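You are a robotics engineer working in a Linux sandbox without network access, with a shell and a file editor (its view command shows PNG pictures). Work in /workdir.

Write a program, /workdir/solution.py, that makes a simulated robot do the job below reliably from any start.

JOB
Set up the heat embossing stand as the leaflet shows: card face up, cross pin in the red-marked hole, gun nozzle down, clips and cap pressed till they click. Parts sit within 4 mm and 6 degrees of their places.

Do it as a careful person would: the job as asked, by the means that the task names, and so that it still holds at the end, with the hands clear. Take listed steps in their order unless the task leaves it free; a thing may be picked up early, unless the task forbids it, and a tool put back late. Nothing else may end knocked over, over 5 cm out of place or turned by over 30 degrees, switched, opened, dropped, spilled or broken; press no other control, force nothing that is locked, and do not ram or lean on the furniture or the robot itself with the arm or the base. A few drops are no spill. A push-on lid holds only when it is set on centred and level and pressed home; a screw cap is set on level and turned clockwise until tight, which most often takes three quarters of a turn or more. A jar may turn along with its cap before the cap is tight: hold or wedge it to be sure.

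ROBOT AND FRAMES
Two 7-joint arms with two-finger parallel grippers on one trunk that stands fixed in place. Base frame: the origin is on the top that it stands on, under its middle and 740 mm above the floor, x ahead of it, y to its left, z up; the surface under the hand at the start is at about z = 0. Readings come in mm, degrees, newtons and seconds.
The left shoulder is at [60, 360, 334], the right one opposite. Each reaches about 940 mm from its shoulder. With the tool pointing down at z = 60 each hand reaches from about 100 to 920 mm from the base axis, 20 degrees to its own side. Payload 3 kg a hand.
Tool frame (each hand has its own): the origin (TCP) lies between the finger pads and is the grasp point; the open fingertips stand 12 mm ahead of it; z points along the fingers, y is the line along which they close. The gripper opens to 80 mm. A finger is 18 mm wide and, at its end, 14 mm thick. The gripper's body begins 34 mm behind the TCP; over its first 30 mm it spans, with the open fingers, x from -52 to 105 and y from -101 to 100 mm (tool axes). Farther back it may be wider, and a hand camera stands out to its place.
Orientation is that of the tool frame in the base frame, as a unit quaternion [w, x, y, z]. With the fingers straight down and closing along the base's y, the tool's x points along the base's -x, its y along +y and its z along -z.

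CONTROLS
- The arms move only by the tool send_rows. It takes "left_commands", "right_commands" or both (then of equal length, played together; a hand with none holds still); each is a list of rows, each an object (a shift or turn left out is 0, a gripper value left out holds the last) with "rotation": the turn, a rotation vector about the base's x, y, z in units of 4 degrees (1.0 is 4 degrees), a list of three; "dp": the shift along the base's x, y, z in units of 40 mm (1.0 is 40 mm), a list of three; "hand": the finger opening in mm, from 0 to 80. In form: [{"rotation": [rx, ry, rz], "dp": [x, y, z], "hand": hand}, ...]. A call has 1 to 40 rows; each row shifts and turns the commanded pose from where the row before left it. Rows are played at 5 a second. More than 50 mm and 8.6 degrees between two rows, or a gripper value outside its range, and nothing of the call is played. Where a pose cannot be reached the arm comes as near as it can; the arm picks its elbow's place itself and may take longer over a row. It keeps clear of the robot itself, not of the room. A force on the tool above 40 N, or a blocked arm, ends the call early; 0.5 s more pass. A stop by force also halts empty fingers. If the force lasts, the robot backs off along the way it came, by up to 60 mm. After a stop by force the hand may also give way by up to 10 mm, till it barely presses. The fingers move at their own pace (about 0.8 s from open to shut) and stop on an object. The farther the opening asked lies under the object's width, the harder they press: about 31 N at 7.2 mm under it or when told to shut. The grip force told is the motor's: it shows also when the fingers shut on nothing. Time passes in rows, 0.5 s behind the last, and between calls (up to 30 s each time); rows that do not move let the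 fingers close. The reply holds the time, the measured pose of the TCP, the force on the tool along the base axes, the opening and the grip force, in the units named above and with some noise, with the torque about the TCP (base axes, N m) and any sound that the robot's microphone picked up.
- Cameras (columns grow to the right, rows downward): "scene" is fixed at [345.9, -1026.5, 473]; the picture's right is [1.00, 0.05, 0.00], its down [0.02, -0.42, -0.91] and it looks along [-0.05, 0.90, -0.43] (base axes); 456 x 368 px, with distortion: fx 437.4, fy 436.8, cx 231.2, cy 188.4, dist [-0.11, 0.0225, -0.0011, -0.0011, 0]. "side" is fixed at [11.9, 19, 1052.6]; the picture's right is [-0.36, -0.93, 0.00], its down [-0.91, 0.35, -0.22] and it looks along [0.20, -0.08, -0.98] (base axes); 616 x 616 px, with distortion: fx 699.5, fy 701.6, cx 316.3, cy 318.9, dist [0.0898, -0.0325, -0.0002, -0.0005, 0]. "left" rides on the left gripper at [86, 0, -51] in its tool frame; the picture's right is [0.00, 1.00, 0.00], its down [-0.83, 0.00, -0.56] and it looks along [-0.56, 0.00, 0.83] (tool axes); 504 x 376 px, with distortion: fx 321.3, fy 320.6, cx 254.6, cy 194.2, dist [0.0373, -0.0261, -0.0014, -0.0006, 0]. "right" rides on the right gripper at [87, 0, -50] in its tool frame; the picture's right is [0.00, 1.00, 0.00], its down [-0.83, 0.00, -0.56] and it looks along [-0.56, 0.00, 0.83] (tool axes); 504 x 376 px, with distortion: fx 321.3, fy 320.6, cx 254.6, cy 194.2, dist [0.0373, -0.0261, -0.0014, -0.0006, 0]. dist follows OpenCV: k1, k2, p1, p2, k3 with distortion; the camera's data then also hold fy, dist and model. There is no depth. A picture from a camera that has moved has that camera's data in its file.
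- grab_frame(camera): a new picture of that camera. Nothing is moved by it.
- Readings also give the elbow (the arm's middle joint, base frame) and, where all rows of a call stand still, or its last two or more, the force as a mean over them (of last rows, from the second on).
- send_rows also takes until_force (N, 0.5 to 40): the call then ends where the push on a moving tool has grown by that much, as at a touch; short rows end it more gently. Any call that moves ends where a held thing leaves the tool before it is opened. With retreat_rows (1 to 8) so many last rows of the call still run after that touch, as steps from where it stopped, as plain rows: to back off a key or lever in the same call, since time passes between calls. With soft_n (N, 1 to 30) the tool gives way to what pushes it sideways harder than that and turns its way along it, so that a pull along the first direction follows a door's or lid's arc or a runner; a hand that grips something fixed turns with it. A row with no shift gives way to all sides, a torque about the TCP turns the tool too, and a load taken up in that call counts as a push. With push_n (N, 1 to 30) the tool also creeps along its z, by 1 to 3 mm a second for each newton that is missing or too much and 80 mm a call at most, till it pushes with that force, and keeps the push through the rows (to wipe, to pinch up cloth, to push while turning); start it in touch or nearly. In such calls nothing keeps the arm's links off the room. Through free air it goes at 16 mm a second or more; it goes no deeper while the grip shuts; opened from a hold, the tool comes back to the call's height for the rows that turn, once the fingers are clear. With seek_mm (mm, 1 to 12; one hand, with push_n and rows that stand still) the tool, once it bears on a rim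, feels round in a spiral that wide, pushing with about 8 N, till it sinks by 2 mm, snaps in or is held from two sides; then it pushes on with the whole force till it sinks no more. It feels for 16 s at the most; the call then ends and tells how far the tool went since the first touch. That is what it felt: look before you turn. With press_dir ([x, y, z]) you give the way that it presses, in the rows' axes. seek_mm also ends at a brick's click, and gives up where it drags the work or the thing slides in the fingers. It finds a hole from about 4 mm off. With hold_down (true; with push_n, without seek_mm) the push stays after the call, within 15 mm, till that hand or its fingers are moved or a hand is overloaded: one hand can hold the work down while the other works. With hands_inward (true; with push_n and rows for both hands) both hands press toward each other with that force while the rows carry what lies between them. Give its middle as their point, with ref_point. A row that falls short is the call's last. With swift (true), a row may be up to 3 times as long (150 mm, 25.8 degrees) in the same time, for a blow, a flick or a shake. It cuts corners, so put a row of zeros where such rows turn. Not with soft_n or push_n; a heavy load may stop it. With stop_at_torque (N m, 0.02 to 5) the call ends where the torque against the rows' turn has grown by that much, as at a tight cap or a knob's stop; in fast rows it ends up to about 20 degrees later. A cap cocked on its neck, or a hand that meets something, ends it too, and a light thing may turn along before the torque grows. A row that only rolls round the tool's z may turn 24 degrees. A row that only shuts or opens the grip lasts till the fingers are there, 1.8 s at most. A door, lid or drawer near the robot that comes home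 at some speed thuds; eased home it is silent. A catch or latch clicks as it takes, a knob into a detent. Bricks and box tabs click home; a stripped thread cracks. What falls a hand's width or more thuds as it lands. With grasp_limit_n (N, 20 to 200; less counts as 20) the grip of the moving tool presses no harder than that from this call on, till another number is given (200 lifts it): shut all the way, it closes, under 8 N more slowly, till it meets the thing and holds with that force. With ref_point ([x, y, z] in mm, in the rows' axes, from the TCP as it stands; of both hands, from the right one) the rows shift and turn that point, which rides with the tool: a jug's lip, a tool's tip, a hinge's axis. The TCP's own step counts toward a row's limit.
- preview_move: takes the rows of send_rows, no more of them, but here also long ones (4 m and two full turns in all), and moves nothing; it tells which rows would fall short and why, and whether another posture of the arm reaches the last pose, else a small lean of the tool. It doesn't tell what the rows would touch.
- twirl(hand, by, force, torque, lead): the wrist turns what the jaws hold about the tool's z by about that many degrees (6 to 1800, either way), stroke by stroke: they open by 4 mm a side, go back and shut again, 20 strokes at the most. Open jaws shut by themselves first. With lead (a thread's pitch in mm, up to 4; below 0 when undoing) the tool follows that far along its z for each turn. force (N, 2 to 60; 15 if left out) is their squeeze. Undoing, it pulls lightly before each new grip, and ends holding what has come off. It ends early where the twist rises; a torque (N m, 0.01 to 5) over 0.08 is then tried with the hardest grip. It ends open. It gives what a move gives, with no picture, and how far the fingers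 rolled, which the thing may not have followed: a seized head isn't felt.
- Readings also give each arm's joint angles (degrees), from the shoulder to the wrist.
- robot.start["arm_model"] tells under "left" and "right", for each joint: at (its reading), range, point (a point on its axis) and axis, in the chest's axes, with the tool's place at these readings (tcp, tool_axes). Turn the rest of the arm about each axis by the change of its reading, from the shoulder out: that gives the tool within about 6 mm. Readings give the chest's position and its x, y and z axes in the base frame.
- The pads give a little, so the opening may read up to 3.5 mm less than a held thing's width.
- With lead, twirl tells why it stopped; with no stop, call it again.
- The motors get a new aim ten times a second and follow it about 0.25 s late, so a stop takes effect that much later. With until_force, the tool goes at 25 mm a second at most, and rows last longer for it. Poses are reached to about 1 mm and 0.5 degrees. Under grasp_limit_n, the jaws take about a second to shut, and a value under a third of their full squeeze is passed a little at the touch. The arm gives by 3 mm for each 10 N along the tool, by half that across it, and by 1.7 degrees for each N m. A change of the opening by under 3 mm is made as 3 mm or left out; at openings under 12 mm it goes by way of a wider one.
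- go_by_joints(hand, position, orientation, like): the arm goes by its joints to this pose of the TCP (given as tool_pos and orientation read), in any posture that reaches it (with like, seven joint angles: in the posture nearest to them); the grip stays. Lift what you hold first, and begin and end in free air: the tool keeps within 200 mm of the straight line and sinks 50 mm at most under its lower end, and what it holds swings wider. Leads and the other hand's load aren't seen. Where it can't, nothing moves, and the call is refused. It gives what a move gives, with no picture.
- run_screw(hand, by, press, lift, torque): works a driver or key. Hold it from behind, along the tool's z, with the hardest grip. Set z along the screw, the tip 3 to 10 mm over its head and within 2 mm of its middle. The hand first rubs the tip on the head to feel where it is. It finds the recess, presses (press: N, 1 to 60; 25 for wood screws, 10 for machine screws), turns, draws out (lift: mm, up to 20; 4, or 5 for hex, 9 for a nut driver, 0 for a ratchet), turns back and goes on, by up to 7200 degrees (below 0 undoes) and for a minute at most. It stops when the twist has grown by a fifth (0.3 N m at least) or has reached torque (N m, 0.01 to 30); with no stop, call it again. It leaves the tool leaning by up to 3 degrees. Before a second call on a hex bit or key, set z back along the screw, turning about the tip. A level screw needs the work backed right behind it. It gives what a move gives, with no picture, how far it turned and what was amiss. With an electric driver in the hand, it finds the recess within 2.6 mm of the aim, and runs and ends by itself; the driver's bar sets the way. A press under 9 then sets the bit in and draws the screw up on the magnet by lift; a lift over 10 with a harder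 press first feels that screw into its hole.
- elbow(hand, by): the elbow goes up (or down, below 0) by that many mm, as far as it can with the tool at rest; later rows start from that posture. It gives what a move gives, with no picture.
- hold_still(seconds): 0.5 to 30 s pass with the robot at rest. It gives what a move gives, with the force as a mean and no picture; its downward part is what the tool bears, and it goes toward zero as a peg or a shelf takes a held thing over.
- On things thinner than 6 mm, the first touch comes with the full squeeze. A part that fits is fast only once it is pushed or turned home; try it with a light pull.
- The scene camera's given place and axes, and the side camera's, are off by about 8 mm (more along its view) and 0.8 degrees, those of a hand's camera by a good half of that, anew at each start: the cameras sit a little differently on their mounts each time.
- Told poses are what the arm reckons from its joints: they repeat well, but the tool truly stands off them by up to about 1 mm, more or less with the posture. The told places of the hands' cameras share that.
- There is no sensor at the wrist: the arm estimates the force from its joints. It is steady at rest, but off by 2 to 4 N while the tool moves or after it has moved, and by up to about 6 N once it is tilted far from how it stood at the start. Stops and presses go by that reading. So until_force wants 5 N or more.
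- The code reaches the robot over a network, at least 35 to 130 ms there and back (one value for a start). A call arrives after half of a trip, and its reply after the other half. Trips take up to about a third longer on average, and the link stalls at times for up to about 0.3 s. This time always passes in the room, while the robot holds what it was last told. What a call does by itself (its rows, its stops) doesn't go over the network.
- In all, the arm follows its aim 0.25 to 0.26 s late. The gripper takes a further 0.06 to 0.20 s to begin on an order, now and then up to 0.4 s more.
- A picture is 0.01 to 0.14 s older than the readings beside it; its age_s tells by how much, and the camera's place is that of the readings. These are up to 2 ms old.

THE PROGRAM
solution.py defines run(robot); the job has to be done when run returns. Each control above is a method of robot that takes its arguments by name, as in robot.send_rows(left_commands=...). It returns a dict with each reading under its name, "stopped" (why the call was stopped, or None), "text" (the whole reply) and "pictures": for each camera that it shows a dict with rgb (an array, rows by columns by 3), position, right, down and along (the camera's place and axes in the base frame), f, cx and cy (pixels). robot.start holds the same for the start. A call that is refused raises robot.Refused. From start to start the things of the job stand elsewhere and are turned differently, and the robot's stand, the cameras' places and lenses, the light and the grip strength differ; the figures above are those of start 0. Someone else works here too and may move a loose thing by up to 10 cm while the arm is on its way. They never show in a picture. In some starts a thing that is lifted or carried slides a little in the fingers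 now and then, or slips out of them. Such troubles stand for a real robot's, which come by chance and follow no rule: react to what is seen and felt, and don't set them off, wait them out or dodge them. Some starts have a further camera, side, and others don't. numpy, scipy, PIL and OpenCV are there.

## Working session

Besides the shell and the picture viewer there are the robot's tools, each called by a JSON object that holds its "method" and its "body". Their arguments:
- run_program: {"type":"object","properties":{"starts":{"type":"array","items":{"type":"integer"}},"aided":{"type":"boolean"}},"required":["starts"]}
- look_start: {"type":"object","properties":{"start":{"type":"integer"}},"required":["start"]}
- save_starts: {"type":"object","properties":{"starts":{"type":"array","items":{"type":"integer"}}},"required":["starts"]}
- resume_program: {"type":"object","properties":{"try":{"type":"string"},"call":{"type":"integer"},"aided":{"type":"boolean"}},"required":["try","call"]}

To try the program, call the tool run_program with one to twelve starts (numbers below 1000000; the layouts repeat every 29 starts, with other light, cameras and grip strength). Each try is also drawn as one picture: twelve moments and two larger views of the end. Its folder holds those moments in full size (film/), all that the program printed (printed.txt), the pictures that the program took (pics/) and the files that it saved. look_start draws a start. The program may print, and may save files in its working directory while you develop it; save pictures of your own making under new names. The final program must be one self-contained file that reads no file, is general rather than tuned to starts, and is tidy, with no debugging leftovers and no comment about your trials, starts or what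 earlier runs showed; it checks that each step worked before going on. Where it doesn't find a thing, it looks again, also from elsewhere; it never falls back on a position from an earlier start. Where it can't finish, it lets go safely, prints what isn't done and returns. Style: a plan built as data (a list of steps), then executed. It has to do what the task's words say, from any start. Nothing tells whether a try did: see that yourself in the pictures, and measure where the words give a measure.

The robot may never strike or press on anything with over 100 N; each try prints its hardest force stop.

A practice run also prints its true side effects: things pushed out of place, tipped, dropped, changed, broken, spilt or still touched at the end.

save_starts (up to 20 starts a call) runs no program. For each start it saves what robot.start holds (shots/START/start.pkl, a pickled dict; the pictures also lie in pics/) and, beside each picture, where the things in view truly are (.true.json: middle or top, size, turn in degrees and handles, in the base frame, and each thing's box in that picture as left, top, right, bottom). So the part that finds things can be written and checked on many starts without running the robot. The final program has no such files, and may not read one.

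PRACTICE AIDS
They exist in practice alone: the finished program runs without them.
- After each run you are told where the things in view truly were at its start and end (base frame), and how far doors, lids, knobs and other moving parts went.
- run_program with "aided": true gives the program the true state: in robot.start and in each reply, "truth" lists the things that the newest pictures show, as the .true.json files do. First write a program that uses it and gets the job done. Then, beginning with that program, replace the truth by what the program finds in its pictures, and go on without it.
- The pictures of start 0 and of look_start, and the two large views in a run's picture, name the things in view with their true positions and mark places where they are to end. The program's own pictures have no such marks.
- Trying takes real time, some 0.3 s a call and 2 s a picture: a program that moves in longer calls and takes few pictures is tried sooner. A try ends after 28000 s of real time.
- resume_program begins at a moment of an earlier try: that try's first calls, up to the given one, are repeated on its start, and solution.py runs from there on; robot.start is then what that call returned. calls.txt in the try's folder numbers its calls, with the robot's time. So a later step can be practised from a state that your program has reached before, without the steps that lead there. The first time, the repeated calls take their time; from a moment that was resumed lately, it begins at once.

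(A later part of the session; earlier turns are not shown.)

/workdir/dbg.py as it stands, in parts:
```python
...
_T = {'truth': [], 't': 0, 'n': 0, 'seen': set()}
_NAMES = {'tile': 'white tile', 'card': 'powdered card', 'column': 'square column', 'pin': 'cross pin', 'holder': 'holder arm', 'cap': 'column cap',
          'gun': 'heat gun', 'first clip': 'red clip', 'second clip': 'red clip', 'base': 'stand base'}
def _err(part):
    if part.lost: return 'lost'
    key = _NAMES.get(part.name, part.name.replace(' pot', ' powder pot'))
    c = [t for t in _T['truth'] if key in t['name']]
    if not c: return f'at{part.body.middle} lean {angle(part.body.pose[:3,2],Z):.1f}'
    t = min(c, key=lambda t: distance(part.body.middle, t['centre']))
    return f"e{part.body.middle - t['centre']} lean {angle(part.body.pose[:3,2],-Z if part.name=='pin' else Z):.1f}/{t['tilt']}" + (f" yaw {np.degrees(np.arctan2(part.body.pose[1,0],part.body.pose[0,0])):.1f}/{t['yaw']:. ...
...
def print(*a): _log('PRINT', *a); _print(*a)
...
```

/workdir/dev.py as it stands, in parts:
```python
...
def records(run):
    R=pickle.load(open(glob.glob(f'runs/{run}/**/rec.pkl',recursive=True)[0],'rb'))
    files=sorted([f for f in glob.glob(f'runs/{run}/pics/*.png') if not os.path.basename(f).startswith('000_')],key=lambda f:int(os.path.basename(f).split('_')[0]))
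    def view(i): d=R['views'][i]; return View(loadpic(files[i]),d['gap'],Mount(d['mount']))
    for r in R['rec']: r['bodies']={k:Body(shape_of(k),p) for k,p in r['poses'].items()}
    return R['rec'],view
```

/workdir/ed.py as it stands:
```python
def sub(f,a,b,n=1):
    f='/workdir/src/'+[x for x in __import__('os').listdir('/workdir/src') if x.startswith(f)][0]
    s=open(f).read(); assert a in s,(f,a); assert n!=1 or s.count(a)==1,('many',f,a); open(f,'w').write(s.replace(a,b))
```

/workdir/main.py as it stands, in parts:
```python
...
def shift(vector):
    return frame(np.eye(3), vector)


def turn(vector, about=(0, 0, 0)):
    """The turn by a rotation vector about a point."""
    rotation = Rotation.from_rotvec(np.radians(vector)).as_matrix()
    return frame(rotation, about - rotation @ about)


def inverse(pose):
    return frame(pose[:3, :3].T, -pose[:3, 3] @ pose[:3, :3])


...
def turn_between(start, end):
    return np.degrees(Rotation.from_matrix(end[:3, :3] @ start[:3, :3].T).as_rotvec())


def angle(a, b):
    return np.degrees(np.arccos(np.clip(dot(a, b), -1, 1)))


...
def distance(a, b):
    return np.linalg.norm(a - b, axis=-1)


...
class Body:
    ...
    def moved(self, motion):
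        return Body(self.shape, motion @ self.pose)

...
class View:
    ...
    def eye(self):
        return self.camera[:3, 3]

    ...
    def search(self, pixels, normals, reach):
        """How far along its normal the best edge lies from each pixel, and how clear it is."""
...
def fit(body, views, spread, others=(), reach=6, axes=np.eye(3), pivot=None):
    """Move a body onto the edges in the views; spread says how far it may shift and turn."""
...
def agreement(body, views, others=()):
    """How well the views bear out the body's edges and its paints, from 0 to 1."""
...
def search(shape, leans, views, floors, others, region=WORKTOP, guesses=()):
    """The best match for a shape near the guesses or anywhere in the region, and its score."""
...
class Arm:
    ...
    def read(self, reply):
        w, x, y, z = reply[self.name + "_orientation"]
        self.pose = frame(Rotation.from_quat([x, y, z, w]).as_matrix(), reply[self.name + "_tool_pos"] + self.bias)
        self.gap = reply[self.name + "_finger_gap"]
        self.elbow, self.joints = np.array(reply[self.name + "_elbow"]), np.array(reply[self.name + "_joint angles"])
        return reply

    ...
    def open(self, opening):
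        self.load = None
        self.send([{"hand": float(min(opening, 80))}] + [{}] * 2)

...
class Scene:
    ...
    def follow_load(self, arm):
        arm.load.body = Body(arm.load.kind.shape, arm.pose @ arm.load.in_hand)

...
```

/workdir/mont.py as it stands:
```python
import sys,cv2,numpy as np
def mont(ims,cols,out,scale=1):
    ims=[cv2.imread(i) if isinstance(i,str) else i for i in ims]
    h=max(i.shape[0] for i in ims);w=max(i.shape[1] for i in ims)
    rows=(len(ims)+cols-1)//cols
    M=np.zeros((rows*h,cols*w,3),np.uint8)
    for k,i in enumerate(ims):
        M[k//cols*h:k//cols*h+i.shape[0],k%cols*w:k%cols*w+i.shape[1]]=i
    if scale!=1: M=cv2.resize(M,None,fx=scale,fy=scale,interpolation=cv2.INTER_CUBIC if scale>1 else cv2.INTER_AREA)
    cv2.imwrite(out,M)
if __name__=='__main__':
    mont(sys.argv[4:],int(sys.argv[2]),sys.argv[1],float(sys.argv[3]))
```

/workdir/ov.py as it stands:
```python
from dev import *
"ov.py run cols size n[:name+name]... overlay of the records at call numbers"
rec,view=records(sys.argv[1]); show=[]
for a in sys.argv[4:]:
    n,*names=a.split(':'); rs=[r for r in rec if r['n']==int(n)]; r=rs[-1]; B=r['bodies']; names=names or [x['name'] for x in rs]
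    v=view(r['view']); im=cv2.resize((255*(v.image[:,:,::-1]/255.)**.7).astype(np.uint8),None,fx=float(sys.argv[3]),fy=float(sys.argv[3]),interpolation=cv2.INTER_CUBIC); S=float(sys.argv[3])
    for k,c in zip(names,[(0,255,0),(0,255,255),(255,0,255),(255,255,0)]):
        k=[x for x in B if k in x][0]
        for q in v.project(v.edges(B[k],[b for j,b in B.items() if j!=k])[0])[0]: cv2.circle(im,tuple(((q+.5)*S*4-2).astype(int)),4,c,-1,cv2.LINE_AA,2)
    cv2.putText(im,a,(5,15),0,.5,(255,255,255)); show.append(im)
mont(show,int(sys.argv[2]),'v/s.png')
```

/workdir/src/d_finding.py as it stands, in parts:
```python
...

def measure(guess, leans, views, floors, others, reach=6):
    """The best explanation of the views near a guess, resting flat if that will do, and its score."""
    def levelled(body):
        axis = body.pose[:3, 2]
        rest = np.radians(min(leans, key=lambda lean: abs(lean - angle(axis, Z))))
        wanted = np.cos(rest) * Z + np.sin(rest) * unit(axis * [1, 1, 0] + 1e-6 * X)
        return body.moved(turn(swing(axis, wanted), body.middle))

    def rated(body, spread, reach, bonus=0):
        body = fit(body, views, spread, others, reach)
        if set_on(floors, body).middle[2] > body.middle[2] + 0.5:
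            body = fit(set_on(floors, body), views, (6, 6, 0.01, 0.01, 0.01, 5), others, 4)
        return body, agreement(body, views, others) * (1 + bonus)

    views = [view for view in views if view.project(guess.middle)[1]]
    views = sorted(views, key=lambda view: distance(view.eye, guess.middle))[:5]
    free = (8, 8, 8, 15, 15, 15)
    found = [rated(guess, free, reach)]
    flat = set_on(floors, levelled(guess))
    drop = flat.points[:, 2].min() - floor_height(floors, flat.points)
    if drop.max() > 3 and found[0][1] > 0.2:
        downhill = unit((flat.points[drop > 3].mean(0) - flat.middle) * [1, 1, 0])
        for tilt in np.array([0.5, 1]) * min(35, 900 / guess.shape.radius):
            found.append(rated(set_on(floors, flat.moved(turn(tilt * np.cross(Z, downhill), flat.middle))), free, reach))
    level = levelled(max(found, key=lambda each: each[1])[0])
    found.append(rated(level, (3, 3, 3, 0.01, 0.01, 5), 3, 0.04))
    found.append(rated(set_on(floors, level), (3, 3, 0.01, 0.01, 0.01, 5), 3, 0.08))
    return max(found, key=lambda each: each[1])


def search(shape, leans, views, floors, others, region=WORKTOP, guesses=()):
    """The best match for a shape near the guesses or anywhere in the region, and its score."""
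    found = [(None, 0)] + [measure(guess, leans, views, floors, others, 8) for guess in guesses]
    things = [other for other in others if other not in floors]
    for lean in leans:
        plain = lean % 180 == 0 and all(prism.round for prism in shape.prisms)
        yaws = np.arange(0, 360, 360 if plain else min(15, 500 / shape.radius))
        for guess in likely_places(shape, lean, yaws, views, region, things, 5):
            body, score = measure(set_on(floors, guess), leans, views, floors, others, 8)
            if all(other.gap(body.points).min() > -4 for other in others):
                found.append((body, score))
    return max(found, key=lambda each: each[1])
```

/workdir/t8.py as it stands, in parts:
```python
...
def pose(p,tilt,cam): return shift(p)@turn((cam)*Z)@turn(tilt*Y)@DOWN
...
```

View /workdir/v/s.png

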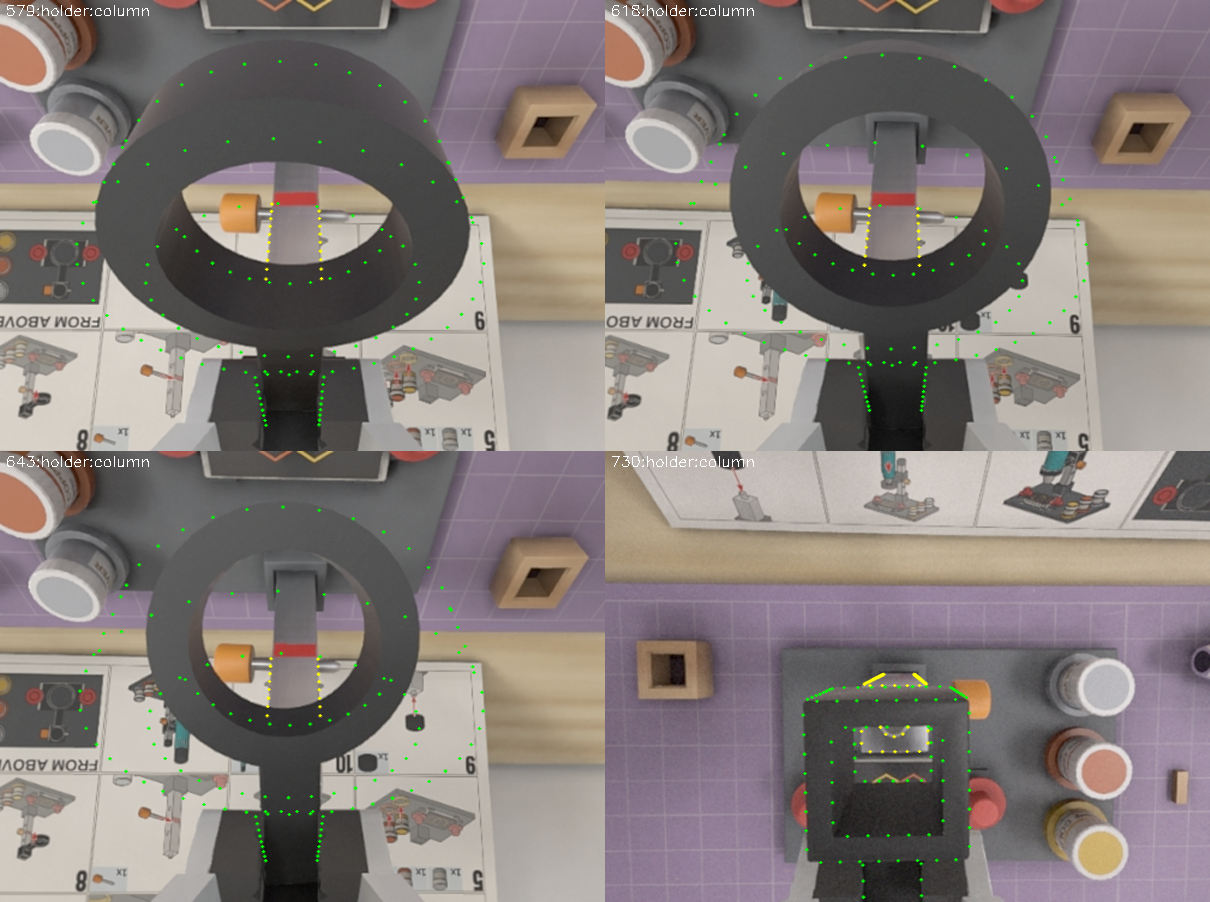

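```bash
cd /workdir && awk -F'[][ ]' '$2>=756' runs/040_start3/log.txt | grep -v "elbow\|settle\|wiggle\|feel" | cut -c1-230 | head -50; echo ======; awk -F'[][ ]' '$2>=163 && $2<=440' runs/040_start12/log.txt | grep -v "elbow\|settle\|wiggle\|feel" | cut -c1-200 | head -40;  awk -F'[][ ]' '$2>=400 && $2<=460' runs/040_start12/log.txt | grep -v "elbow\|settle\|wiggle\|feel" | cut -c1-200 | head -40
```

```text
[756 1066] load cap e[0.3 -1.8 -0.4] lean 1.4/2 0.76
[756 1066] track base e[1.4 -0.2 -0.6] lean 0.0/0 yaw 0.2/-90 0.44 | holder e[-0.5 -0.6 -0.1] lean 2.9/3 yaw 0.1/-90 0.82 | column e[0.1 -0.1 -0.3] lean 1.2/1 yaw -0.4/-90 0.69 |
[761 1073] short 1.4
[764 1076] send_rows heard = snap -1.3 8.8
[769 1081] track base e[1.2 0.4 -0.6] lean 0.0/0 yaw 0.1/-90 0.50 | holder e[0.5 -0.3 -0.1] lean 2.9/3 yaw 0.5/-90 0.72 | column e[0.2 -0.5 -0.4] lean 1.8/2 yaw 0.2/-90 0.62 |
[769 1081] confirm ok cap e[0.8 -1.3 -0.2] lean 1.0/2 0.76
[769 1081] leg gun right [497. -371. 35.] tilt 11 cam -91 -> [396. -63. 184.] tilt 86 cam -128 0.8s
[775 1086] refine gun e[0. -0.4 -0. ] lean 90.0/90 0.63 13
[775 1086] leg gun right [497. -371. 35.] tilt 11 cam -91 -> [396. -63. 184.] tilt 86 cam -128 0.8s
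[781 1094] shut 45.7 [-17. 22. 13. 141. -1. 28. -92.] [396. 6. 29. -96.]
[786 1101] load gun e[-0. 0.4 -1. ] lean 4.7/5 0.60
[786 1101] track base e[1.2 0.4 -0.5] lean 0.0/0 yaw 0.1/-90 0.00 | holder e[0.5 -0.3 -0. ] lean 2.9/3 yaw 0.5/-90 0.00 | column e[0.2 -0.5 -0.3] lean 1.8/2 yaw 0.2/-90 0.00 |
[792 1112] short 1.1
[797 1118] track base e[0.6 0.5 -0.7] lean 0.0/0 yaw -0.3/-90 0.64 | holder e[-0.4 0.3 -0.1] lean 2.8/4 yaw -0.2/-90 0.69 | column e[0.7 -0.8 -0.5] lean 1.8/2 yaw -0.2/-90 0.54 |
[797 1118] confirm ok gun e[0. -0.3 -1.9] lean 3.4/4 0.75
[797 1118] inspect
[813 1138] track base e[1.6 0.5 -0.8] lean 0.0/0 yaw -0.4/-90 0.56 | holder e[0.4 0.1 -0.2] lean 3.1/4 yaw 0.1/-90 0.67 | column e[1.1 -0.7 -0.5] lean 2.4/2 yaw -0.3/-90 0.45 |
[813 1138] confirm ok gun e[0.6 -0.6 -1.3] lean 3.2/4 0.70
[813 1138] confirm ok holder e[1. 0.1 -0.5] lean 3.9/4 yaw 0.2/-90 0.69
[813 1138] confirm ok card e[1.9 0. -0.4] lean 1.9/0 yaw -0.5/-90 0.71
[813 1138] confirm ok tile e[0.7 -1. -0. ] lean 0.5/0 yaw 179.7/-90 0.75
[813 1138] confirm ok column e[1.1 0.2 -0.5] lean 1.9/2 yaw -0.7/-90 0.51
[813 1138] confirm NO pin e[1. 8.1 -0.4] lean 90.1/90 0.31
[821 1151] track base e[1.4 0.6 -0.5] lean 0.0/0 yaw -0.4/-90 0.56 | holder e[0.2 -0. -0.1] lean 3.2/4 yaw 0.2/-90 0.73 | column e[1.2 -0.7 -0.2] lean 1.8/2 yaw -0.8/-90 0.70 |
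[821 1151] confirm ok pin e[1.3 7.3 -0.1] lean 91.2/90 0.49
[821 1151] confirm ok first clip e[0.8 0.2 0. ] lean 0.5/0 0.82
[821 1151] confirm ok second clip e[2.1 0.6 -1.2] lean 0.3/0 0.81
[821 1151] confirm ok gold pot e[0.3 -0.4 0.4] lean 0.3/0 0.85
[821 1151] confirm ok copper pot e[0.8 -0.5 0.7] lean 0.5/0 0.73
[821 1151] confirm ok silver pot e[-0.2 -0.6 0.9] lean 0.6/0 0.76
[821 1151] confirm ok cap e[0.5 -1. -0.1] lean 2.0/2 0.54
[821 1151] PRINT The stand is set up.
======
[163 245] PRINT forced drop clip [405. -218. 80.]
[167 251] PRINT Trying again, as the first clip has left the fingers.
[183 273] track base e[1. 0.5 -1.1] lean 0.0/0 yaw -0.1/-90 0.56 |
[183 273] find first clip e[1.2 1.7 -1.3] lean 36.9/42
[183 273] leg first clip right [415. -222. 54.] tilt 20 cam -104 -> [403. -217. 52.] tilt 30 cam -100 1.4s
[189 280] refine first clip e[1. 1.6 -1.4] lean 43.7/42 0.43 4
[189 280] leg first clip right [415. -223. 53.] tilt 27 cam -102 -> [403. -217. 52.] tilt 30 cam -100 1.4s
[195 289] shut 16.5 [48. 20. -30. 142. 38. 48. -94.] [379. 18. 43. -77.]
[199 292] load first clip e[0.8 1.9 -3.5] lean 0.1/30 0.46
[199 292] track base e[0.3 0.6 -1. ] lean 0.0/0 yaw 0.0/-90 0.64 |
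[207 304] short 7.8
[210 306] load first clip e[0.6 3.1 -4.2] lean 0.2/30 0.44
[210 306] track base e[0.2 0.2 -0.9] lean 0.0/0 yaw 0.1/-90 0.65 |
[214 315] short 8.0
[217 317] load first clip e[0.9 3.8 -4.8] lean 0.7/29 0.55
[217 317] track base e[0.4 0.3 -0.8] lean 0.0/0 yaw 0.1/-90 0.66 |
[225 330] short 7.1
[228 331] load first clip e[0.7 3.7 -3.9] lean 0.2/30 0.51
[228 331] track base e[0.3 0.2 -0.9] lean 0.0/0 yaw 0.0/-90 0.65 |
[233 341] short 8.9
[236 343] load first clip e[0.6 3. -3.9] lean 0.4/29 0.50
[236 343] track base e[0.2 0.2 -1. ] lean 0.0/0 yaw 0.0/-90 0.65 |
[242 353] short 8.0
[245 355] load first clip e[1. 2.9 -4.4] lean 0.7/29 0.51
[245 355] track base e[0. 0.2 -0.9] lean 0.0/0 yaw 0.1/-90 0.67 |
[251 366] short 7.6
[254 368] load first clip e[0.9 3.2 -4.6] lean 0.1/28 0.51
[254 368] track base e[0.1 0. -0.9] lean 0.0/0 yaw 0.1/-90 0.65 |
[260 378] short 6.0
[263 380] load first clip e[1. 2.9 -4.8] lean 0.2/29 0.44
[263 380] track base e[0.2 0.1 -1. ] lean 0.0/0 yaw 0.1/-90 0.65 |
[269 391] short 9.6
[272 392] load first clip e[0.5 3.7 -4.2] lean 0.1/28 0.49
[272 392] track base e[0.5 0.2 -0.8] lean 0.0/0 yaw 0.0/-90 0.63 |
[278 403] short 6.4
[281 405] load first clip e[0.7 3.8 -5. ] lean 0.3/29 0.49
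[281 405] track base e[0.3 -0.1 -0.9] lean 0.0/0 yaw 0.1/-90 0.66 |
[288 417] short 8.8
[291 419] load first clip e[0.9 3.7 -4.1] lean 0.4/28 0.53
[291 419] track base e[0.2 0.2 -0.9] lean 0.0/0 yaw 0.1/-90 0.66 |
[400 584] short 2.0
[403 586] load first clip e[0. -1.9 -0. ] lean 44.1/27 0.50
[408 596] short 3.8
[412 602] PRINT Trying again, as the first clip is held up 7 mm short of its place.
[422 613] track base e[1.1 0.7 -1. ] lean 0.0/0 yaw 0.0/-90 0.58 |
[422 613] confirm ok first clip e[0.7 0.7 -1.4] lean 34.0/36 0.76
[422 613] leg first clip left [421. -220. 53.] tilt 10 cam 145 -> [403. -217. 52.] tilt 30 cam 70 1.7s
[428 620] refine first clip e[1.1 0.6 -0.5] lean 35.3/36 0.84 3
[428 620] leg first clip left [422. -220. 54.] tilt 12 cam 146 -> [403. -217. 52.] tilt 30 cam 70 1.6s
[435 629] shut 16.8 [39. 47. 20. 95. -4. 39. 22.] [597. 14. 41. 15.]
[440 635] load first clip e[1.2 -0.3 -0.3] lean 0.6/1 0.44
[440 635] track base e[1.7 0.9 -0.5] lean 0.0/0 yaw -0.0/-90 0.82 |
[444 640] short 1.7
[449 646] send_rows heard = snap 18.8 -1.4
[454 650] track base e[1.9 0.5 -0.6] lean 0.0/0 yaw -0.0/-90 0.82 |
[454 650] confirm ok first clip e[1.7 0.4 -0.7] lean 0.5/0 0.81
[454 650] leg second clip right [292. 106. 28.] tilt 10 cam -70 -> [404. -111. 53.] tilt 10 cam -110 1.0s
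```

```bash
cd /workdir && grep -h " load " runs/03[5-9]_start*/log.txt runs/040_start*/log.txt | python3 -c "
import sys,re,collections,numpy as np
D=collections.defaultdict(list)
for l in sys.stdin:
    m=re.search(r'load (.*) e\[(.*?)\] lean (\S+)/(\S+).* (\S+)$',l)
    if m: D[m[1].split()[-1]].append([*map(float,m[2].split()),float(m[3])-float(m[4]),float(m[5])])
np.set_printoptions(precision=2,suppress=True,linewidth=200)
for k,v in D.items():
    v=np.array(v); good=(np.abs(v[:,:3]).max(1)<3)&(abs(v[:,3])<4)
    print(k,len(v),'good',good.sum(),'score pct good',np.percentile(v[good,4],[0,10,50,90]),'bad',np.sort(v[~good,4])[::-1][:12], 'mean',v[good,:3].mean(0),'sd',v[good,:3].std(0))
"; ls runs | tail -40 | tr '\n' ' '; du -sh runs; df -h /workdir | tail -1
```

```text
tile 26 good 26 score pct good [0.39 0.56 0.82 0.89] bad [] mean [-0.02 -0.12 -0.53] sd [0.68 0.83 0.68]
card 42 good 41 score pct good [0.61 0.76 0.8  0.86] bad [0.72] mean [ 0.31  0.23 -0.6 ] sd [0.56 0.68 0.75]
clip 66 good 42 score pct good [0.43 0.52 0.69 0.75] bad [0.55 0.54 0.54 0.54 0.54 0.53 0.53 0.53 0.53 0.52 0.51 0.51] mean [ 0.09 -0.57 -0.53] sd [0.71 0.68 0.66]
pot 76 good 63 score pct good [0.37 0.48 0.72 0.81] bad [0.43 0.39 0.35 0.35 0.35 0.31 0.31 0.3  0.29 0.28 0.25 0.22] mean [ 0.47 -0.07 -0.03] sd [0.99 0.77 0.74]
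column 16 good 15 score pct good [0.71 0.73 0.8  0.83] bad [0.87] mean [ 0.23 -0.33 -0.02] sd [0.55 0.43 0.43]
pin 35 good 34 score pct good [0.32 0.53 0.7  0.79] bad [0.79] mean [ 0.59 -0.1  -0.81] sd [1.11 1.07 0.7 ]
holder 29 good 16 score pct good [0.66 0.67 0.69 0.73] bad [0.29 0.29 0.29 0.28 0.28 0.28 0.28 0.27 0.27 0.26 0.26 0.25] mean [ 0.14 -0.16 -0.15] sd [0.68 0.38 0.41]
cap 24 good 24 score pct good [0.6  0.67 0.74 0.8 ] bad [] mean [-0.   -1.33 -0.53] sd [0.75 0.97 0.53]
gun 30 good 16 score pct good [0.45 0.46 0.56 0.63] bad [0.54 0.54 0.54 0.54 0.53 0.53 0.53 0.53 0.52 0.52 0.51 0.47] mean [ 0.07  0.16 -0.78] sd [0.32 0.53 0.76]
025_start2 026_start2 027_start2 028_start4 029_start4 030_start12 030_start13 030_start14 030_start15 030_start16 030_start17 031_start15 032_start15 033_start15 034_start15 035_start15 036_start14 037_start18 037_start19 037_start20 037_start21 037_start22 037_start23 037_start24 037_start25 037_start26 037_start27 037_start28 038_start24 039_start12 039_start18 039_start19 039_start22 039_start24 040_start0 040_start1 040_start12 040_start2 040_start3 040_start4 1.2G	runs
/dev/vda        252G  2.9G   79G   4% /
```

```bash
cd /workdir && cp -r src src_040 && python3 - <<'E'
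from ed import sub
sub('f','''        """Measure how the part sits in the fingers, where it may have slid."""
        self.follow_load(arm)
        part, others = arm.load, self.others(arm.load)
        fits = [fit(part.body, [view], spread, others, reach, arm.pose[:3, :3], arm.pose[:3, 3])
                for spread, reach in (((1, 0.5, 0.7, 0.7, 2, 0.7), 3), ((5, 0.5, 5, 1, 10, 1), 8))]
        scores = np.array([agreement(body, [view], others) for body in fits]) * [1.1, 1]
        part.body = fits[np.argmax(scores)]
        part.in_hand = inverse(arm.pose) @ part.body.pose
''','''        """Measure how the part sits in the fingers, where it may have slid."""
        self.follow_load(arm)
        part = arm.load
        part.body = measure_held(part.body, arm.pose, view, self.others(part))
        part.in_hand = inverse(arm.pose) @ part.body.pose
''')
sub('d','''def search(shape''','''def measure_held(guess, tool, view, others):
    """The best explanation of the view for a body between the fingers, which may have slid and tipped there."""
    def rated(slide, spread, reach):
        body = guess.moved(tool @ slide @ inverse(tool))
        body = fit(body, [view], spread, others, reach, tool[:3, :3], tool[:3, 3])
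        way = distance(body.middle, guess.middle) + np.linalg.norm(turn_between(guess.pose, body.pose)) / 2
        return body, agreement(body, [view], others) - 0.1 * np.tanh(way / 8)

    found = [rated(np.eye(4), (1, 0.5, 0.7, 0.7, 2, 0.7), 3), rated(np.eye(4), (5, 0.5, 5, 1, 10, 1), 8)]
    if max(score for _, score in found) < 0.65:
        found += [rated(shift([x, 0, z]) @ turn(tip * Y), (5, 0.5, 5, 1, 10, 1), 4)
                  for x in (-6, 0, 6) for z in (-6, 0, 6, 12) for tip in range(-30, 31, 12)]
        best = max(found, key=lambda each: each[1])[0]
        found.append(rated(inverse(tool) @ best.pose @ inverse(guess.pose) @ tool, (3, 0.5, 3, 1, 6, 1), 2))
    return max(found, key=lambda each: each[1])[0]


def search(shape''')
E
cat > t16.py <<'E'
from dev import *
"re-measure loads offline: real records and synthetic slides"
NAMES = {'tile': 'white tile', 'card': 'powdered card', 'column': 'square column', 'pin': 'cross pin', 'holder': 'holder arm', 'cap': 'column cap','gun': 'heat gun', 'first clip': 'red clip', 'second clip': 'red clip'}
rng=np.random.default_rng(0); import collections; S=collections.defaultdict(list)
def err(name,b,T):
    t=min([t for t in T if NAMES.get(name,name.replace(' pot',' powder pot')) in t['name']],key=lambda t:distance(b.middle,t['centre']))
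    return b.middle-t['centre'], angle(b.pose[:3,2],-Z if name=='pin' else Z)-t['tilt']
for run in sys.argv[2:]:
    rec,view=records(run); nb=0
    for r in rec:
        if r['tag']!='load': continue
        v=view(r['view']); B=r['bodies']; b=B[r['name']]; oth=[x for k,x in B.items() if k!=r['name']]
        e,a=err(r['name'],b,r['truth']); good=abs(e).max()<3 and abs(a)<4
        if sys.argv[1]=='bad':
            if good: continue
            nb+=1
            if nb%3!=1: continue
            t=time.time(); n=measure_held(b,v.tool,v,oth); e2,a2=err(r['name'],n,r['truth'])
            print(run,r['n'],r['name'],e.round(1),round(a),'%.2f'%agreement(b,[v],oth),'->',e2.round(1),round(a2),'%.2f'%agreement(n,[v],oth),'%.1fs'%(time.time()-t))
        elif good:
            for k in range(2):
                sl=shift([rng.uniform(-4,4),0,rng.uniform(-8,3)])@turn(rng.uniform(-15,15)*Y) if k else np.eye(4)
                n=measure_held(b.moved(v.tool@sl@inverse(v.tool)),v.tool,v,oth)
                d=distance(n.middle,b.middle); an=angle(n.pose[:3,2],b.pose[:3,2]); S[r['name'].split()[-1],k].append((d,an))
                if d>1.5 or an>3: print('  off',run,r['n'],r['name'],k,'%.1f %.1f'%(d,an),'%.2f %.2f'%(agreement(b,[v],oth),agreement(n,[v],oth)),*err(r['name'],n,r['truth']))
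for k in sorted(S): print(k,len(S[k]),np.percentile(S[k],[50,90],axis=0).T.round(1).tolist())
E
python3 t16.py bad 040_start3 040_start12 040_start4 039_start12 039_start18 037_start2{0,1,3}
```

```text
040_start3 220 gold pot [ 1.9 -1.4 13. ] -1 0.30 -> [ 2.3 -0.9  0.7] 0 0.74 2.0s
040_start3 246 gold pot [ 4.4  2.7 13.6] 0 0.35 -> [ 2.2 -0.8  0.4] 1 0.75 2.1s
040_start3 283 gold pot [ 2.8  1.7 13. ] -10 0.28 -> [ 0.4 -2.4  8.3] 4 0.37 2.0s
040_start3 319 gold pot [ 4.5  3.7 12.1] -2 0.18 -> [ 5.1  4.2 12.1] -1 0.22 2.1s
040_start3 579 holder [-0.3 -1.   4.1] -2 0.26 -> [-0.6 -1.1 -0.6] 1 0.74 3.0s
040_start3 618 holder [-0.3 -1.4  4.4] -15 0.29 -> [-0.2 -1.1 -0.4] 0 0.67 3.0s
040_start3 643 holder [-2.5 -1.1  8.5] -31 0.25 -> [-0.5 -1.5 -0.4] 0 0.64 3.0s
040_start3 670 holder [-1.8 -0.9  8.3] -29 0.29 -> [ 0.1 -1.3 -0.8] 0 0.69 3.2s
040_start3 696 holder [-1.1  0.6  3.5] -12 0.22 -> [-0.  -0.2 -0.4] 1 0.72 3.0s
040_start12 199 first clip [ 0.8  1.9 -3.5] -30 0.46 -> [ 0.4 -0.2 -0.5] -2 0.71 1.8s
040_start12 228 first clip [ 0.7  3.7 -3.9] -30 0.51 -> [ 0.1  0.3 -0.5] -2 0.70 1.8s
040_start12 254 first clip [ 0.9  3.2 -4.6] -28 0.51 -> [ 0.3 -0.6 -0.7] 1 0.71 1.8s
040_start12 281 first clip [ 0.7  3.8 -5. ] -29 0.49 -> [-0.1 -0.3 -0.9] 1 0.71 1.7s
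040_start12 311 first clip [-0.   0.3 -0.4] 17 0.47 -> [-0.3 -1.4  0.1] 0 0.67 2.0s
040_start12 338 first clip [-0.2 -1.8  0.3] 16 0.53 -> [-0.5 -1.6 -0.3] 0 0.66 1.9s
040_start12 361 first clip [ 0.5 -1.1 -0. ] 17 0.52 -> [ 0.4 -0.3 -0.5] 0 0.67 1.8s
040_start12 386 first clip [-0.1 -1.8 -0.3] 17 0.54 -> [-0.  -0.7 -1.2] 0 0.70 1.8s
037_start23 97 card [-0.3  0.1 -3. ] 0 0.72 -> [-0.3  0.1 -3. ] 0 0.72 0.1s
```

```bash
cd /workdir && (python3 t16.py syn 037_start2{0,1,3,5} > /tmp/a.txt &  python3 t16.py syn 037_start2{6,7,8} 039_start18 > /tmp/b.txt; wait); cat /tmp/a.txt /tmp/b.txt | cut -c1-150
```

```text
  off 037_start20 326 pin 0 1.5 2.4 0.68 0.74 [ 1.31 -2.23 -0.51] 1.420152775080311
  off 037_start20 326 pin 1 1.8 2.6 0.68 0.74 [ 1.18 -2.09 -0.3 ] 1.6627341775384963
  off 037_start20 348 pin 1 3.9 6.5 0.62 0.64 [ 0.58 -0.89  3.34] 4.397035662624219
  off 037_start20 434 cap 1 0.0 4.6 0.71 0.70 [ 0.49 -0.34 -0.83] 1.805594253567968
  off 037_start20 441 cap 0 1.5 0.1 0.68 0.73 [-0.39  0.37 -1.49] -0.9531404004794091
  off 037_start20 441 cap 1 2.7 6.9 0.68 0.72 [-0.65  0.74 -2.53] 5.3865461620473924
  off 037_start21 120 first clip 0 4.4 4.2 0.60 0.67 [-2.13  1.84 -2.29] 2.9600619576604643
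  off 037_start21 120 first clip 1 4.8 3.9 0.60 0.67 [-2.48  2.12 -2.42] 2.6956429922132688
  off 037_start21 150 second clip 1 2.9 3.3 0.63 0.68 [-0.11  1.46 -2.72] 3.324125193880051
  off 037_start21 315 column 1 2.4 0.7 0.73 0.74 [ 0.2  -0.36  2.11] 1.4225801025567988
  off 037_start21 363 pin 1 1.1 3.0 0.84 0.82 [-0.16  0.64 -0.89] 1.6867559868374968
  off 037_start21 414 cap 0 1.7 1.0 0.60 0.64 [ 0.19  0.01 -1.67] 0.5119169306633202
  off 037_start21 414 cap 1 1.6 0.0 0.60 0.64 [ 0.17 -0.11 -1.65] -0.0890348905685906
  off 037_start23 335 pin 1 1.5 3.0 0.72 0.73 [ 1.86  0.01 -2.64] -4.105754667091787
  off 037_start23 387 cap 1 1.5 1.4 0.73 0.79 [ 0.44 -0.86 -2.59] -0.17359940676813046
  off 037_start23 419 gun 1 9.5 0.0 0.55 0.57 [  0.93  -1.02 -12.05] -0.8776603506786573
  off 037_start25 127 first clip 1 1.5 2.3 0.74 0.76 [-0.88 -0.34 -1.75] 0.47209117987887145
  off 037_start25 237 gold pot 1 2.4 6.9 0.88 0.84 [-2.42  1.49  1.67] 5.898519608437689
  off 037_start25 287 silver pot 1 1.5 1.2 0.71 0.75 [0.02 1.69 1.31] 0.7154730118496033
  off 037_start25 314 column 1 2.6 1.0 0.82 0.80 [-0.1  -1.37 -1.99] 1.3648586898326194
  off 037_start25 339 pin 1 2.4 3.1 0.68 0.73 [0.49 1.58 0.92] 2.461502669605295
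  off 037_start25 361 pin 1 2.3 3.7 0.83 0.80 [ 1.09  0.64 -2.67] -4.789628224870754
('cap', 0) 5 [[1.4, 1.6], [0.1, 0.7]]
('cap', 1) 5 [[1.5, 2.2], [2.7, 6.0]]
('card', 0) 3 [[0.1, 0.2], [0.1, 0.2]]
('card', 1) 3 [[0.1, 0.1], [0.1, 0.1]]
('clip', 0) 8 [[0.2, 1.8], [0.1, 2.4]]
('clip', 1) 8 [[0.9, 3.5], [1.4, 3.5]]
('column', 0) 3 [[0.1, 0.2], [0.1, 0.1]]
('column', 1) 3 [[2.4, 2.5], [1.0, 1.5]]
('gun', 0) 3 [[0.2, 0.8], [0.2, 0.6]]
('gun', 1) 3 [[1.1, 7.8], [0.0, 0.1]]
('holder', 0) 4 [[0.3, 0.7], [0.2, 0.4]]
('holder', 1) 4 [[0.5, 0.9], [0.5, 0.7]]
('pin', 0) 8 [[0.4, 1.4], [0.2, 2.4]]
('pin', 1) 8 [[1.7, 2.9], [3.0, 4.5]]
('pot', 0) 12 [[0.2, 0.5], [0.1, 0.4]]
('pot', 1) 12 [[0.5, 1.5], [0.5, 1.1]]
('tile', 0) 4 [[0.1, 0.4], [0.1, 0.5]]
('tile', 1) 4 [[0.1, 0.3], [0.1, 0.3]]
  off 037_start26 281 column 1 3.1 0.4 0.82 0.86 [-0.61 -0.13  3.27] 0.17311284726750387
  off 037_start26 427 gun 0 1.0 3.2 0.45 0.69 [-0.22  0.74 -1.74] 0.6730498468765989
  off 037_start26 427 gun 1 1.0 3.2 0.45 0.69 [-0.22  0.74 -1.74] 0.6712186386710206
  off 037_start27 160 second clip 1 1.8 1.0 0.67 0.74 [-0.2   0.17 -1.51] 0.961559578663873
  off 037_start27 190 gold pot 1 21.9 47.7 0.56 0.63 [ -6.12 -12.32  15.6 ] 46.46451697546675
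  off 037_start27 214 copper pot 1 1.8 1.2 0.56 0.61 [1.39 0.62 0.97] 0.29937709625390113
  off 037_start27 293 column 1 1.6 0.4 0.82 0.81 [ 0.31 -0.1   0.99] 0.9798417587660948
  off 037_start27 348 pin 1 2.3 4.9 0.85 0.81 [1.4  0.7  1.81] 3.864111559970908
  off 039_start18 258 column 1 3.5 1.1 0.80 0.80 [ 0.33 -0.77 -3.56] 1.0149564206374373
  off 039_start18 304 pin 1 2.5 12.8 0.32 0.32 [-1.86 -0.6   1.59] -13.830231253021466
  off 039_start18 359 cap 1 1.9 0.2 0.65 0.68 [-0.02 -1.02 -1.33] 1.206489057393589
  off 039_start18 371 cap 1 1.5 1.5 0.73 0.81 [-0.15 -0.61 -0.92] 0.5591492179925381
  off 039_start18 382 cap 1 1.5 1.8 0.79 0.82 [ 0.75 -0.2  -0.46] 1.10656642831781
('cap', 0) 8 [[0.1, 0.3], [0.2, 0.3]]
('cap', 1) 8 [[0.7, 1.6], [0.9, 1.8]]
('card', 0) 12 [[0.0, 0.1], [0.0, 0.1]]
('card', 1) 12 [[0.1, 0.2], [0.1, 0.2]]
('clip', 0) 8 [[0.2, 0.6], [0.2, 1.0]]
('clip', 1) 8 [[0.6, 1.2], [1.1, 1.5]]
('column', 0) 4 [[0.4, 1.1], [0.2, 0.5]]
('column', 1) 4 [[2.3, 3.3], [0.4, 0.9]]
('gun', 0) 5 [[0.1, 0.7], [0.1, 2.0]]
('gun', 1) 5 [[0.1, 0.7], [0.1, 2.0]]
('holder', 0) 4 [[0.2, 0.4], [0.1, 0.3]]
('holder', 1) 4 [[0.3, 0.7], [0.2, 0.6]]
('pin', 0) 8 [[0.3, 1.1], [0.3, 2.5]]
('pin', 1) 8 [[1.2, 2.3], [1.9, 7.2]]
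('pot', 0) 13 [[0.1, 0.6], [0.1, 0.6]]
('pot', 1) 13 [[0.2, 1.6], [0.3, 1.1]]
('tile', 0) 5 [[0.1, 0.1], [0.0, 0.2]]
('tile', 1) 5 [[0.1, 0.6], [0.2, 0.4]]
```

```bash
cd /workdir && python3 - <<'E'
import re
s=open('src/d_finding.py').read()
a=s.index('def measure_held'); b=s.index('def search(shape')
s=s[:a]+'''def measure_held(guess, tool, view, others):
    """The best explanation of the view for a body between the fingers; a slide there must show clearly."""
    def rated(body, spread, reach, doubt):
        body = fit(body, [view], spread, others, reach, tool[:3, :3], tool[:3, 3])
        return body, agreement(body, [view], others) - doubt

    loose = (5, 0.5, 5, 1, 10, 1)
    found = [rated(guess, (1, 0.5, 0.7, 0.7, 2, 0.7), 3, 0), rated(guess, loose, 8, 0.06)]
    if best(found)[1] < 0.65:
        slid = [rated(guess.moved(tool @ shift([x, 0, z]) @ turn(tip * Y) @ inverse(tool)), loose, 4, 0.12)
                for x in (-6, 0, 6) for z in (-6, 0, 6, 12) for tip in range(-30, 31, 12)]
        found += slid + [rated(best(slid)[0], loose, 2, 0.12)]
    return best(found)[0]


'''+s[b:]
s=s.replace('''def measure(guess''','''def best(found):
    """The pair of body and score that scores highest."""
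    return max(found, key=lambda each: each[1])


def measure(guess''')
s=s.replace("levelled(max(found, key=lambda each: each[1])[0])","levelled(best(found)[0])")
s=s.replace("    return max(found, key=lambda each: each[1])\n\n\ndef measure_held","    return best(found)\n\n\ndef measure_held")
s=s.replace("                found.append((body, score))\n    return max(found, key=lambda each: each[1])","                found.append((body, score))\n    return best(found)")
open('src/d_finding.py','w').write(s)
E
grep -n "best(\|best =" src/*.py | grep -v best_leg; python3 t16.py bad 040_start3 040_start12 | cut -c1-150; grep -n "PRINT\|find\|track" runs/040_start1/log.txt | sed -n '30,50p' | cut -c1-200; ls runs/040_start1 runs/040_start1/pics | head -100 | tr '\n' ' '
```

```text
src/c_vision.py:133:        best = np.argmax(peaks * np.tanh(clearness / SAT) * np.exp(-np.square(steps / reach)), 1)
src/d_finding.py:75:def best(found):
src/d_finding.py:104:    level = levelled(best(found)[0])
src/d_finding.py:107:    return best(found)
src/d_finding.py:118:    if best(found)[1] < 0.65:
src/d_finding.py:121:        found += slid + [rated(best(slid)[0], loose, 2, 0.12)]
src/d_finding.py:122:    return best(found)[0]
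src/d_finding.py:136:    return best(found)
040_start3 220 gold pot [ 1.9 -1.4 13. ] -1 0.30 -> [ 2.3 -0.9  0.7] 0 0.74 2.4s
040_start3 246 gold pot [ 4.4  2.7 13.6] 0 0.35 -> [ 2.2 -0.8  0.4] 1 0.75 2.3s
040_start3 283 gold pot [ 2.8  1.7 13. ] -10 0.28 -> [ 2.8  1.9 13.2] -9 0.28 2.3s
040_start3 319 gold pot [ 4.5  3.7 12.1] -2 0.18 -> [ 4.8  3.9 12. ] -2 0.20 2.3s
040_start3 579 holder [-0.3 -1.   4.1] -2 0.26 -> [-0.6 -1.1 -0.6] 1 0.74 3.3s
040_start3 618 holder [-0.3 -1.4  4.4] -15 0.29 -> [-0.2 -1.1 -0.4] 0 0.67 3.4s
040_start3 643 holder [-2.5 -1.1  8.5] -31 0.25 -> [-0.5 -1.5 -0.4] 0 0.64 3.1s
040_start3 670 holder [-1.8 -0.9  8.3] -29 0.29 -> [ 0.1 -1.3 -0.8] 0 0.69 3.1s
040_start3 696 holder [-1.1  0.6  3.5] -12 0.22 -> [-0.  -0.2 -0.4] 1 0.72 2.9s
040_start12 199 first clip [ 0.8  1.9 -3.5] -30 0.46 -> [ 0.4 -0.3 -0.5] -2 0.71 1.7s
040_start12 228 first clip [ 0.7  3.7 -3.9] -30 0.51 -> [ 0.1  0.3 -0.5] -2 0.70 1.8s
040_start12 254 first clip [ 0.9  3.2 -4.6] -28 0.51 -> [ 0.3 -0.6 -0.5] 1 0.71 1.7s
040_start12 281 first clip [ 0.7  3.8 -5. ] -29 0.49 -> [-0.1 -0.4 -0.6] 1 0.71 1.8s
040_start12 311 first clip [-0.   0.3 -0.4] 17 0.47 -> [-0.3 -1.4  0.1] 0 0.67 1.9s
040_start12 338 first clip [-0.2 -1.8  0.3] 16 0.53 -> [-0.5 -1.4 -0.4] 0 0.66 1.8s
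040_start12 361 first clip [ 0.5 -1.1 -0. ] 17 0.52 -> [ 0.4 -0.4 -0.5] 0 0.67 1.9s
040_start12 386 first clip [-0.1 -1.8 -0.3] 17 0.54 -> [-0.  -0.9 -1.1] 0 0.69 1.9s
86:[275 367] find copper pot lost
87:[309 402] find copper pot lost
88:[309 402] PRINT Trying again, as the copper pot was not found.
89:[323 424] track base e[0.1 0.4 0. ] lean 0.0/0 yaw 0.1/-90 0.58 |
90:[323 424] find copper pot lost
92:[358 459] find copper pot lost
93:[358 459] PRINT Trying again, as the copper pot was not found.
94:[372 482] track base e[0.2 0.4 -0. ] lean 0.0/0 yaw 0.2/-90 0.57 |
95:[372 482] find copper pot lost
96:[406 517] find copper pot lost
97:[406 517] PRINT Trying again, as the copper pot was not found.
98:[420 540] track base e[0. 0.5 -0.1] lean 0.0/0 yaw 0.2/-90 0.58 |
99:[420 540] find copper pot lost
100:[454 574] find copper pot lost
101:[454 574] PRINT Trying again, as the copper pot was not found.
102:[468 597] track base e[0.1 0.5 -0.1] lean 0.1/0 yaw 0.2/-90 0.57 |
103:[468 597] find copper pot lost
106:[504 635] find copper pot lost
107:[504 635] PRINT Trying again, as the copper pot was not found.
109:[519 659] track base e[0.2 0.4 -0.2] lean 0.1/0 yaw 0.2/-90 0.57 |
110:[519 659] find copper pot lost
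runs/040_start1: calls.txt film film.png log.txt pics printed.txt rec.pkl solution.py  runs/040_start1/pics: 000_left.json 000_left.png 000_right.json 000_right.png 000_scene.json 000_scene.png 000_side.json 000_side.png 007_left.json 007_left.png 011_left.json 011_left.png 016_left.json 016_left.png 020_left.json 020_left.png 027_right.json 027_right.png 032_right.json 032_right.png 036_right.json 036_right.png 041_right.json 041_right.png 046_right.json 046_right.png 051_right.json 051_right.png 058_left.json 058_left.png 063_left.json 063_left.png 070_left.json 070_left.png 083_left.json 083_left.png 093_left.json 093_left.png 103_right.json 103_right.png 114_right.json 114_right.png 121_right.json 121_right.png 129_right.json 129_right.png 141_right.json 141_right.png 159_right.json 159_right.png 166_right.json 166_right.png 177_right.json 177_right.png 196_right.json 196_right.png 206_left.json 206_left.png 216_left.json 216_left.png 224_left.json 224_left.png 230_left.json 230_left.png 248_left.json 248_left.png 252_left.json 252_left.png 256_left.json 256_left.png 261_left.json 261_left.png 265_left.json 265_left.png 269_left.json 269_left.png 273_left.json 273_left.png 281_right.json 281_right.png 285_right.json 285_right.png 289_right.json 289_right.png 293_right.json 293_right.png 298_right.json 298_right.png 304_left.json 
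```

```bash
cd /workdir && python3 -c "
import cv2
from mont import mont
mont([cv2.imread(f'runs/040_start1/pics/{n}.png') for n in ('216_left','224_left','230_left','256_left')],2,'v/s.png')"
```

```text
(no output)
```

View /workdir/v/s.png

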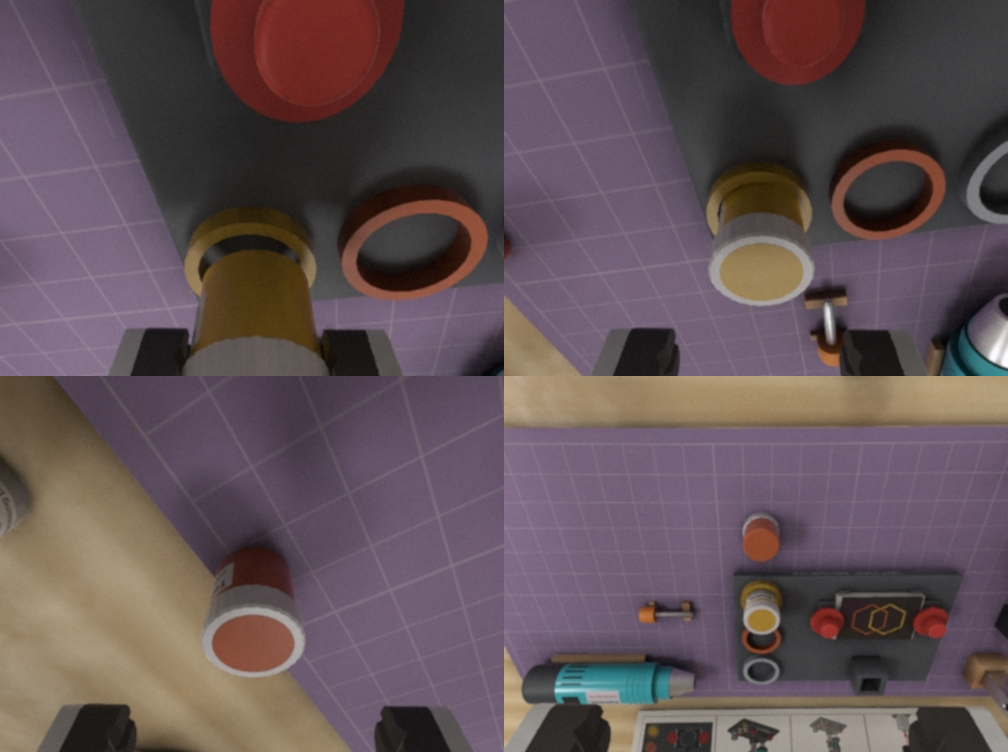

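```bash
cd /workdir && cat why.py mc.py; awk -F'[][ ]' '$2>=305 && $2<=335' runs/040_start0/log.txt | cut -c1-200; python3 ov.py 040_start0 2 1.2 $(grep "track base" runs/040_start0/log.txt | awk -F'[][ ]' '$2>=313{print $2":pin:base"}' | head -2)
```

```text
from pl import *
def why(sc,part,pose,play,lead):
    G=[*part.kind.grips,*part.kind.spares]; W=np.repeat([g.width for g in G],len(part.kind.spins))
    "count where the candidates die"
    kind=part.kind; spins=np.array([turn(s*Z) for s in kind.spins]); tools=pose@spins@np.array([g.pose for g in G])[:,None]
    T=tools.reshape(-1,4,4); body=Body(kind.shape,pose)
    aw=np.array([awkwardness(a.side,T) for a in sc.arms]); print('cands',len(T),'awk ok',np.isfinite(aw).sum(1))
    names={id(p.body):p.name for p in (sc.base,*sc.parts.values())}; names[id(TABLE)]='table'; names[id(sc.board)]='board'; names[id(body)]='self'
    for i,w in enumerate(sc.walls): names[id(w)]=f'wall{i}'
    obs=sc.obstacles(part)+[body]
    ok=np.flatnonzero(np.isfinite(crowding(T,W[0]+play,[TABLE,sc.board,body]))); print('floor ok',len(ok),'and awk',np.isfinite(aw[:,ok]).sum(1))
    rows=[]
    for i in ok:
        bl=[names.get(id(o),'fix') for o in obs if any(np.isinf(crowding(m[None],W[i]+play,[o]))[0] for m in (T[i],backed(T[i],22),backed(T[i],45),*([shift(lead)@T[i]] if o is not body else [])))]
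        rows.append((len(bl)+np.isinf(aw[:,i]).all(),tl(T[i]),aw[:,i].round(1),bl,[np.round(posture(a.side,T[i])) for a in sc.arms]))
    for r in sorted(rows,key=lambda r:r[0])[:12]: print(*r[1:])
if __name__=='__main__':
    s=int(sys.argv[1]); sc,plan=scene_at(s)
    for st in plan:
        if sys.argv[2] in st.part.name: break
        done(st)
    p=st.part
    if len(sys.argv)>3: p.body=Body(p.kind.shape,pickle.load(open(f'/tmp/mc_{s}_{p.name[:3]}.pkl','rb')))
    print(p.name,p.body.middle,p.body.pose[:3,2],p.body.pose[:3,0]); why(sc,p,p.body.pose,PLAY_TO_TAKE,20*Z)
from pl import *
"Monte Carlo of moved and dropped parts"
rng=np.random.default_rng(int(sys.argv[1]))
for s in map(int,sys.argv[2:]):
    sc,plan=scene_at(s)
    for st in plan:
        p=st.part; b0=p.body
        for mode in ('moved','drop','drop'):
            for _ in range(50):
                lean=rng.choice(p.kind.leans) if mode=='drop' else min(p.kind.leans,key=lambda l:abs(l-angle(b0.pose[:3,2],Z)))
                if p.name=='column': lean=90
                c=b0.middle+turn(rng.uniform(0,360)*Z)[:3,0]*rng.uniform(30,100) if mode=='moved' else b0.middle+rng.uniform(0,1)*(st.place.goal[:3,3]-b0.middle)+rng.normal(0,15,3)
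                b=set_on(sc.floors(p),Body(b0.shape,shift(c)@turn(rng.uniform(0,360)*Z)@turn(lean*Y)@shift(-b0.shape.middle)))
                if min(o.gap(b.points).min() for o in sc.obstacles(p) if o not in (TABLE,sc.board))>-0.01 and abs(b.points[:,2].min()-floor_height(sc.floors(p),b.middle[None])[0])<1: break
            else: continue
            p.body=b; n=legs(sc,st); how=''
            if n<1:
                p.body=b; near_={o.name:o.body.gap(b.points).min() for o in (sc.base,*sc.parts.values()) if o is not p}
                how=' '.join(f'{k}{"*" if k!="base" and sc.parts[k].place else ""}:{v:.0f}' for k,v in near_.items() if v<60)
                for o in sc.parts.values():
                    if o is not p and not o.place and near_[o.name]<120 and best_leg(sc.without(o),p,st.place): how='ROOM by '+o.name; break
                pickle.dump(b.pose,open(f'/tmp/mc_{s}_{p.name[:3]}.pkl','wb'))
            print(s,p.name.replace(' ','_'),mode,lean,n,(b.middle).round(),(b.middle-sc.base.body.middle)[:2].round(),how,flush=True)
        p.body=b0; done(st)
[307 421] shut 16.5 [64. 69. 9. 59. -20. 39. -191.] [689. 6. 38. -199.]
[309 428] PRINT forced drop pin [417. 2. 195.]
[313 434] PRINT Trying again, as the pin has left the fingers.
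[320 443] joints left [30. -13. -27. 111. -6. 81. 4.] -> [1. -11. -1. 111. 0. 80. 0.] 1.8 s [560. 360. 470.]
[330 458] track base e[2. -1.6 -0.4] lean 0.0/0 yaw 0.1/-90 0.64 | column e[1.9 -1.3 -0.1] lean 0.0/0 yaw 0.6/-90 0.54 |
[330 458] find pin e[1.7 -1.4 1.5] lean 93.5/91
[330 458] PRINT Trying again, as no grip on the pin leaves the hand enough room.Traceback (most recent call last):
  File "/workdir/ov.py", line 8, in <module>
    k=[x for x in B if k in x][0]
      ~~~~~~~~~~~~~~~~~~~~~~~~^^^
IndexError: list index out of range
```

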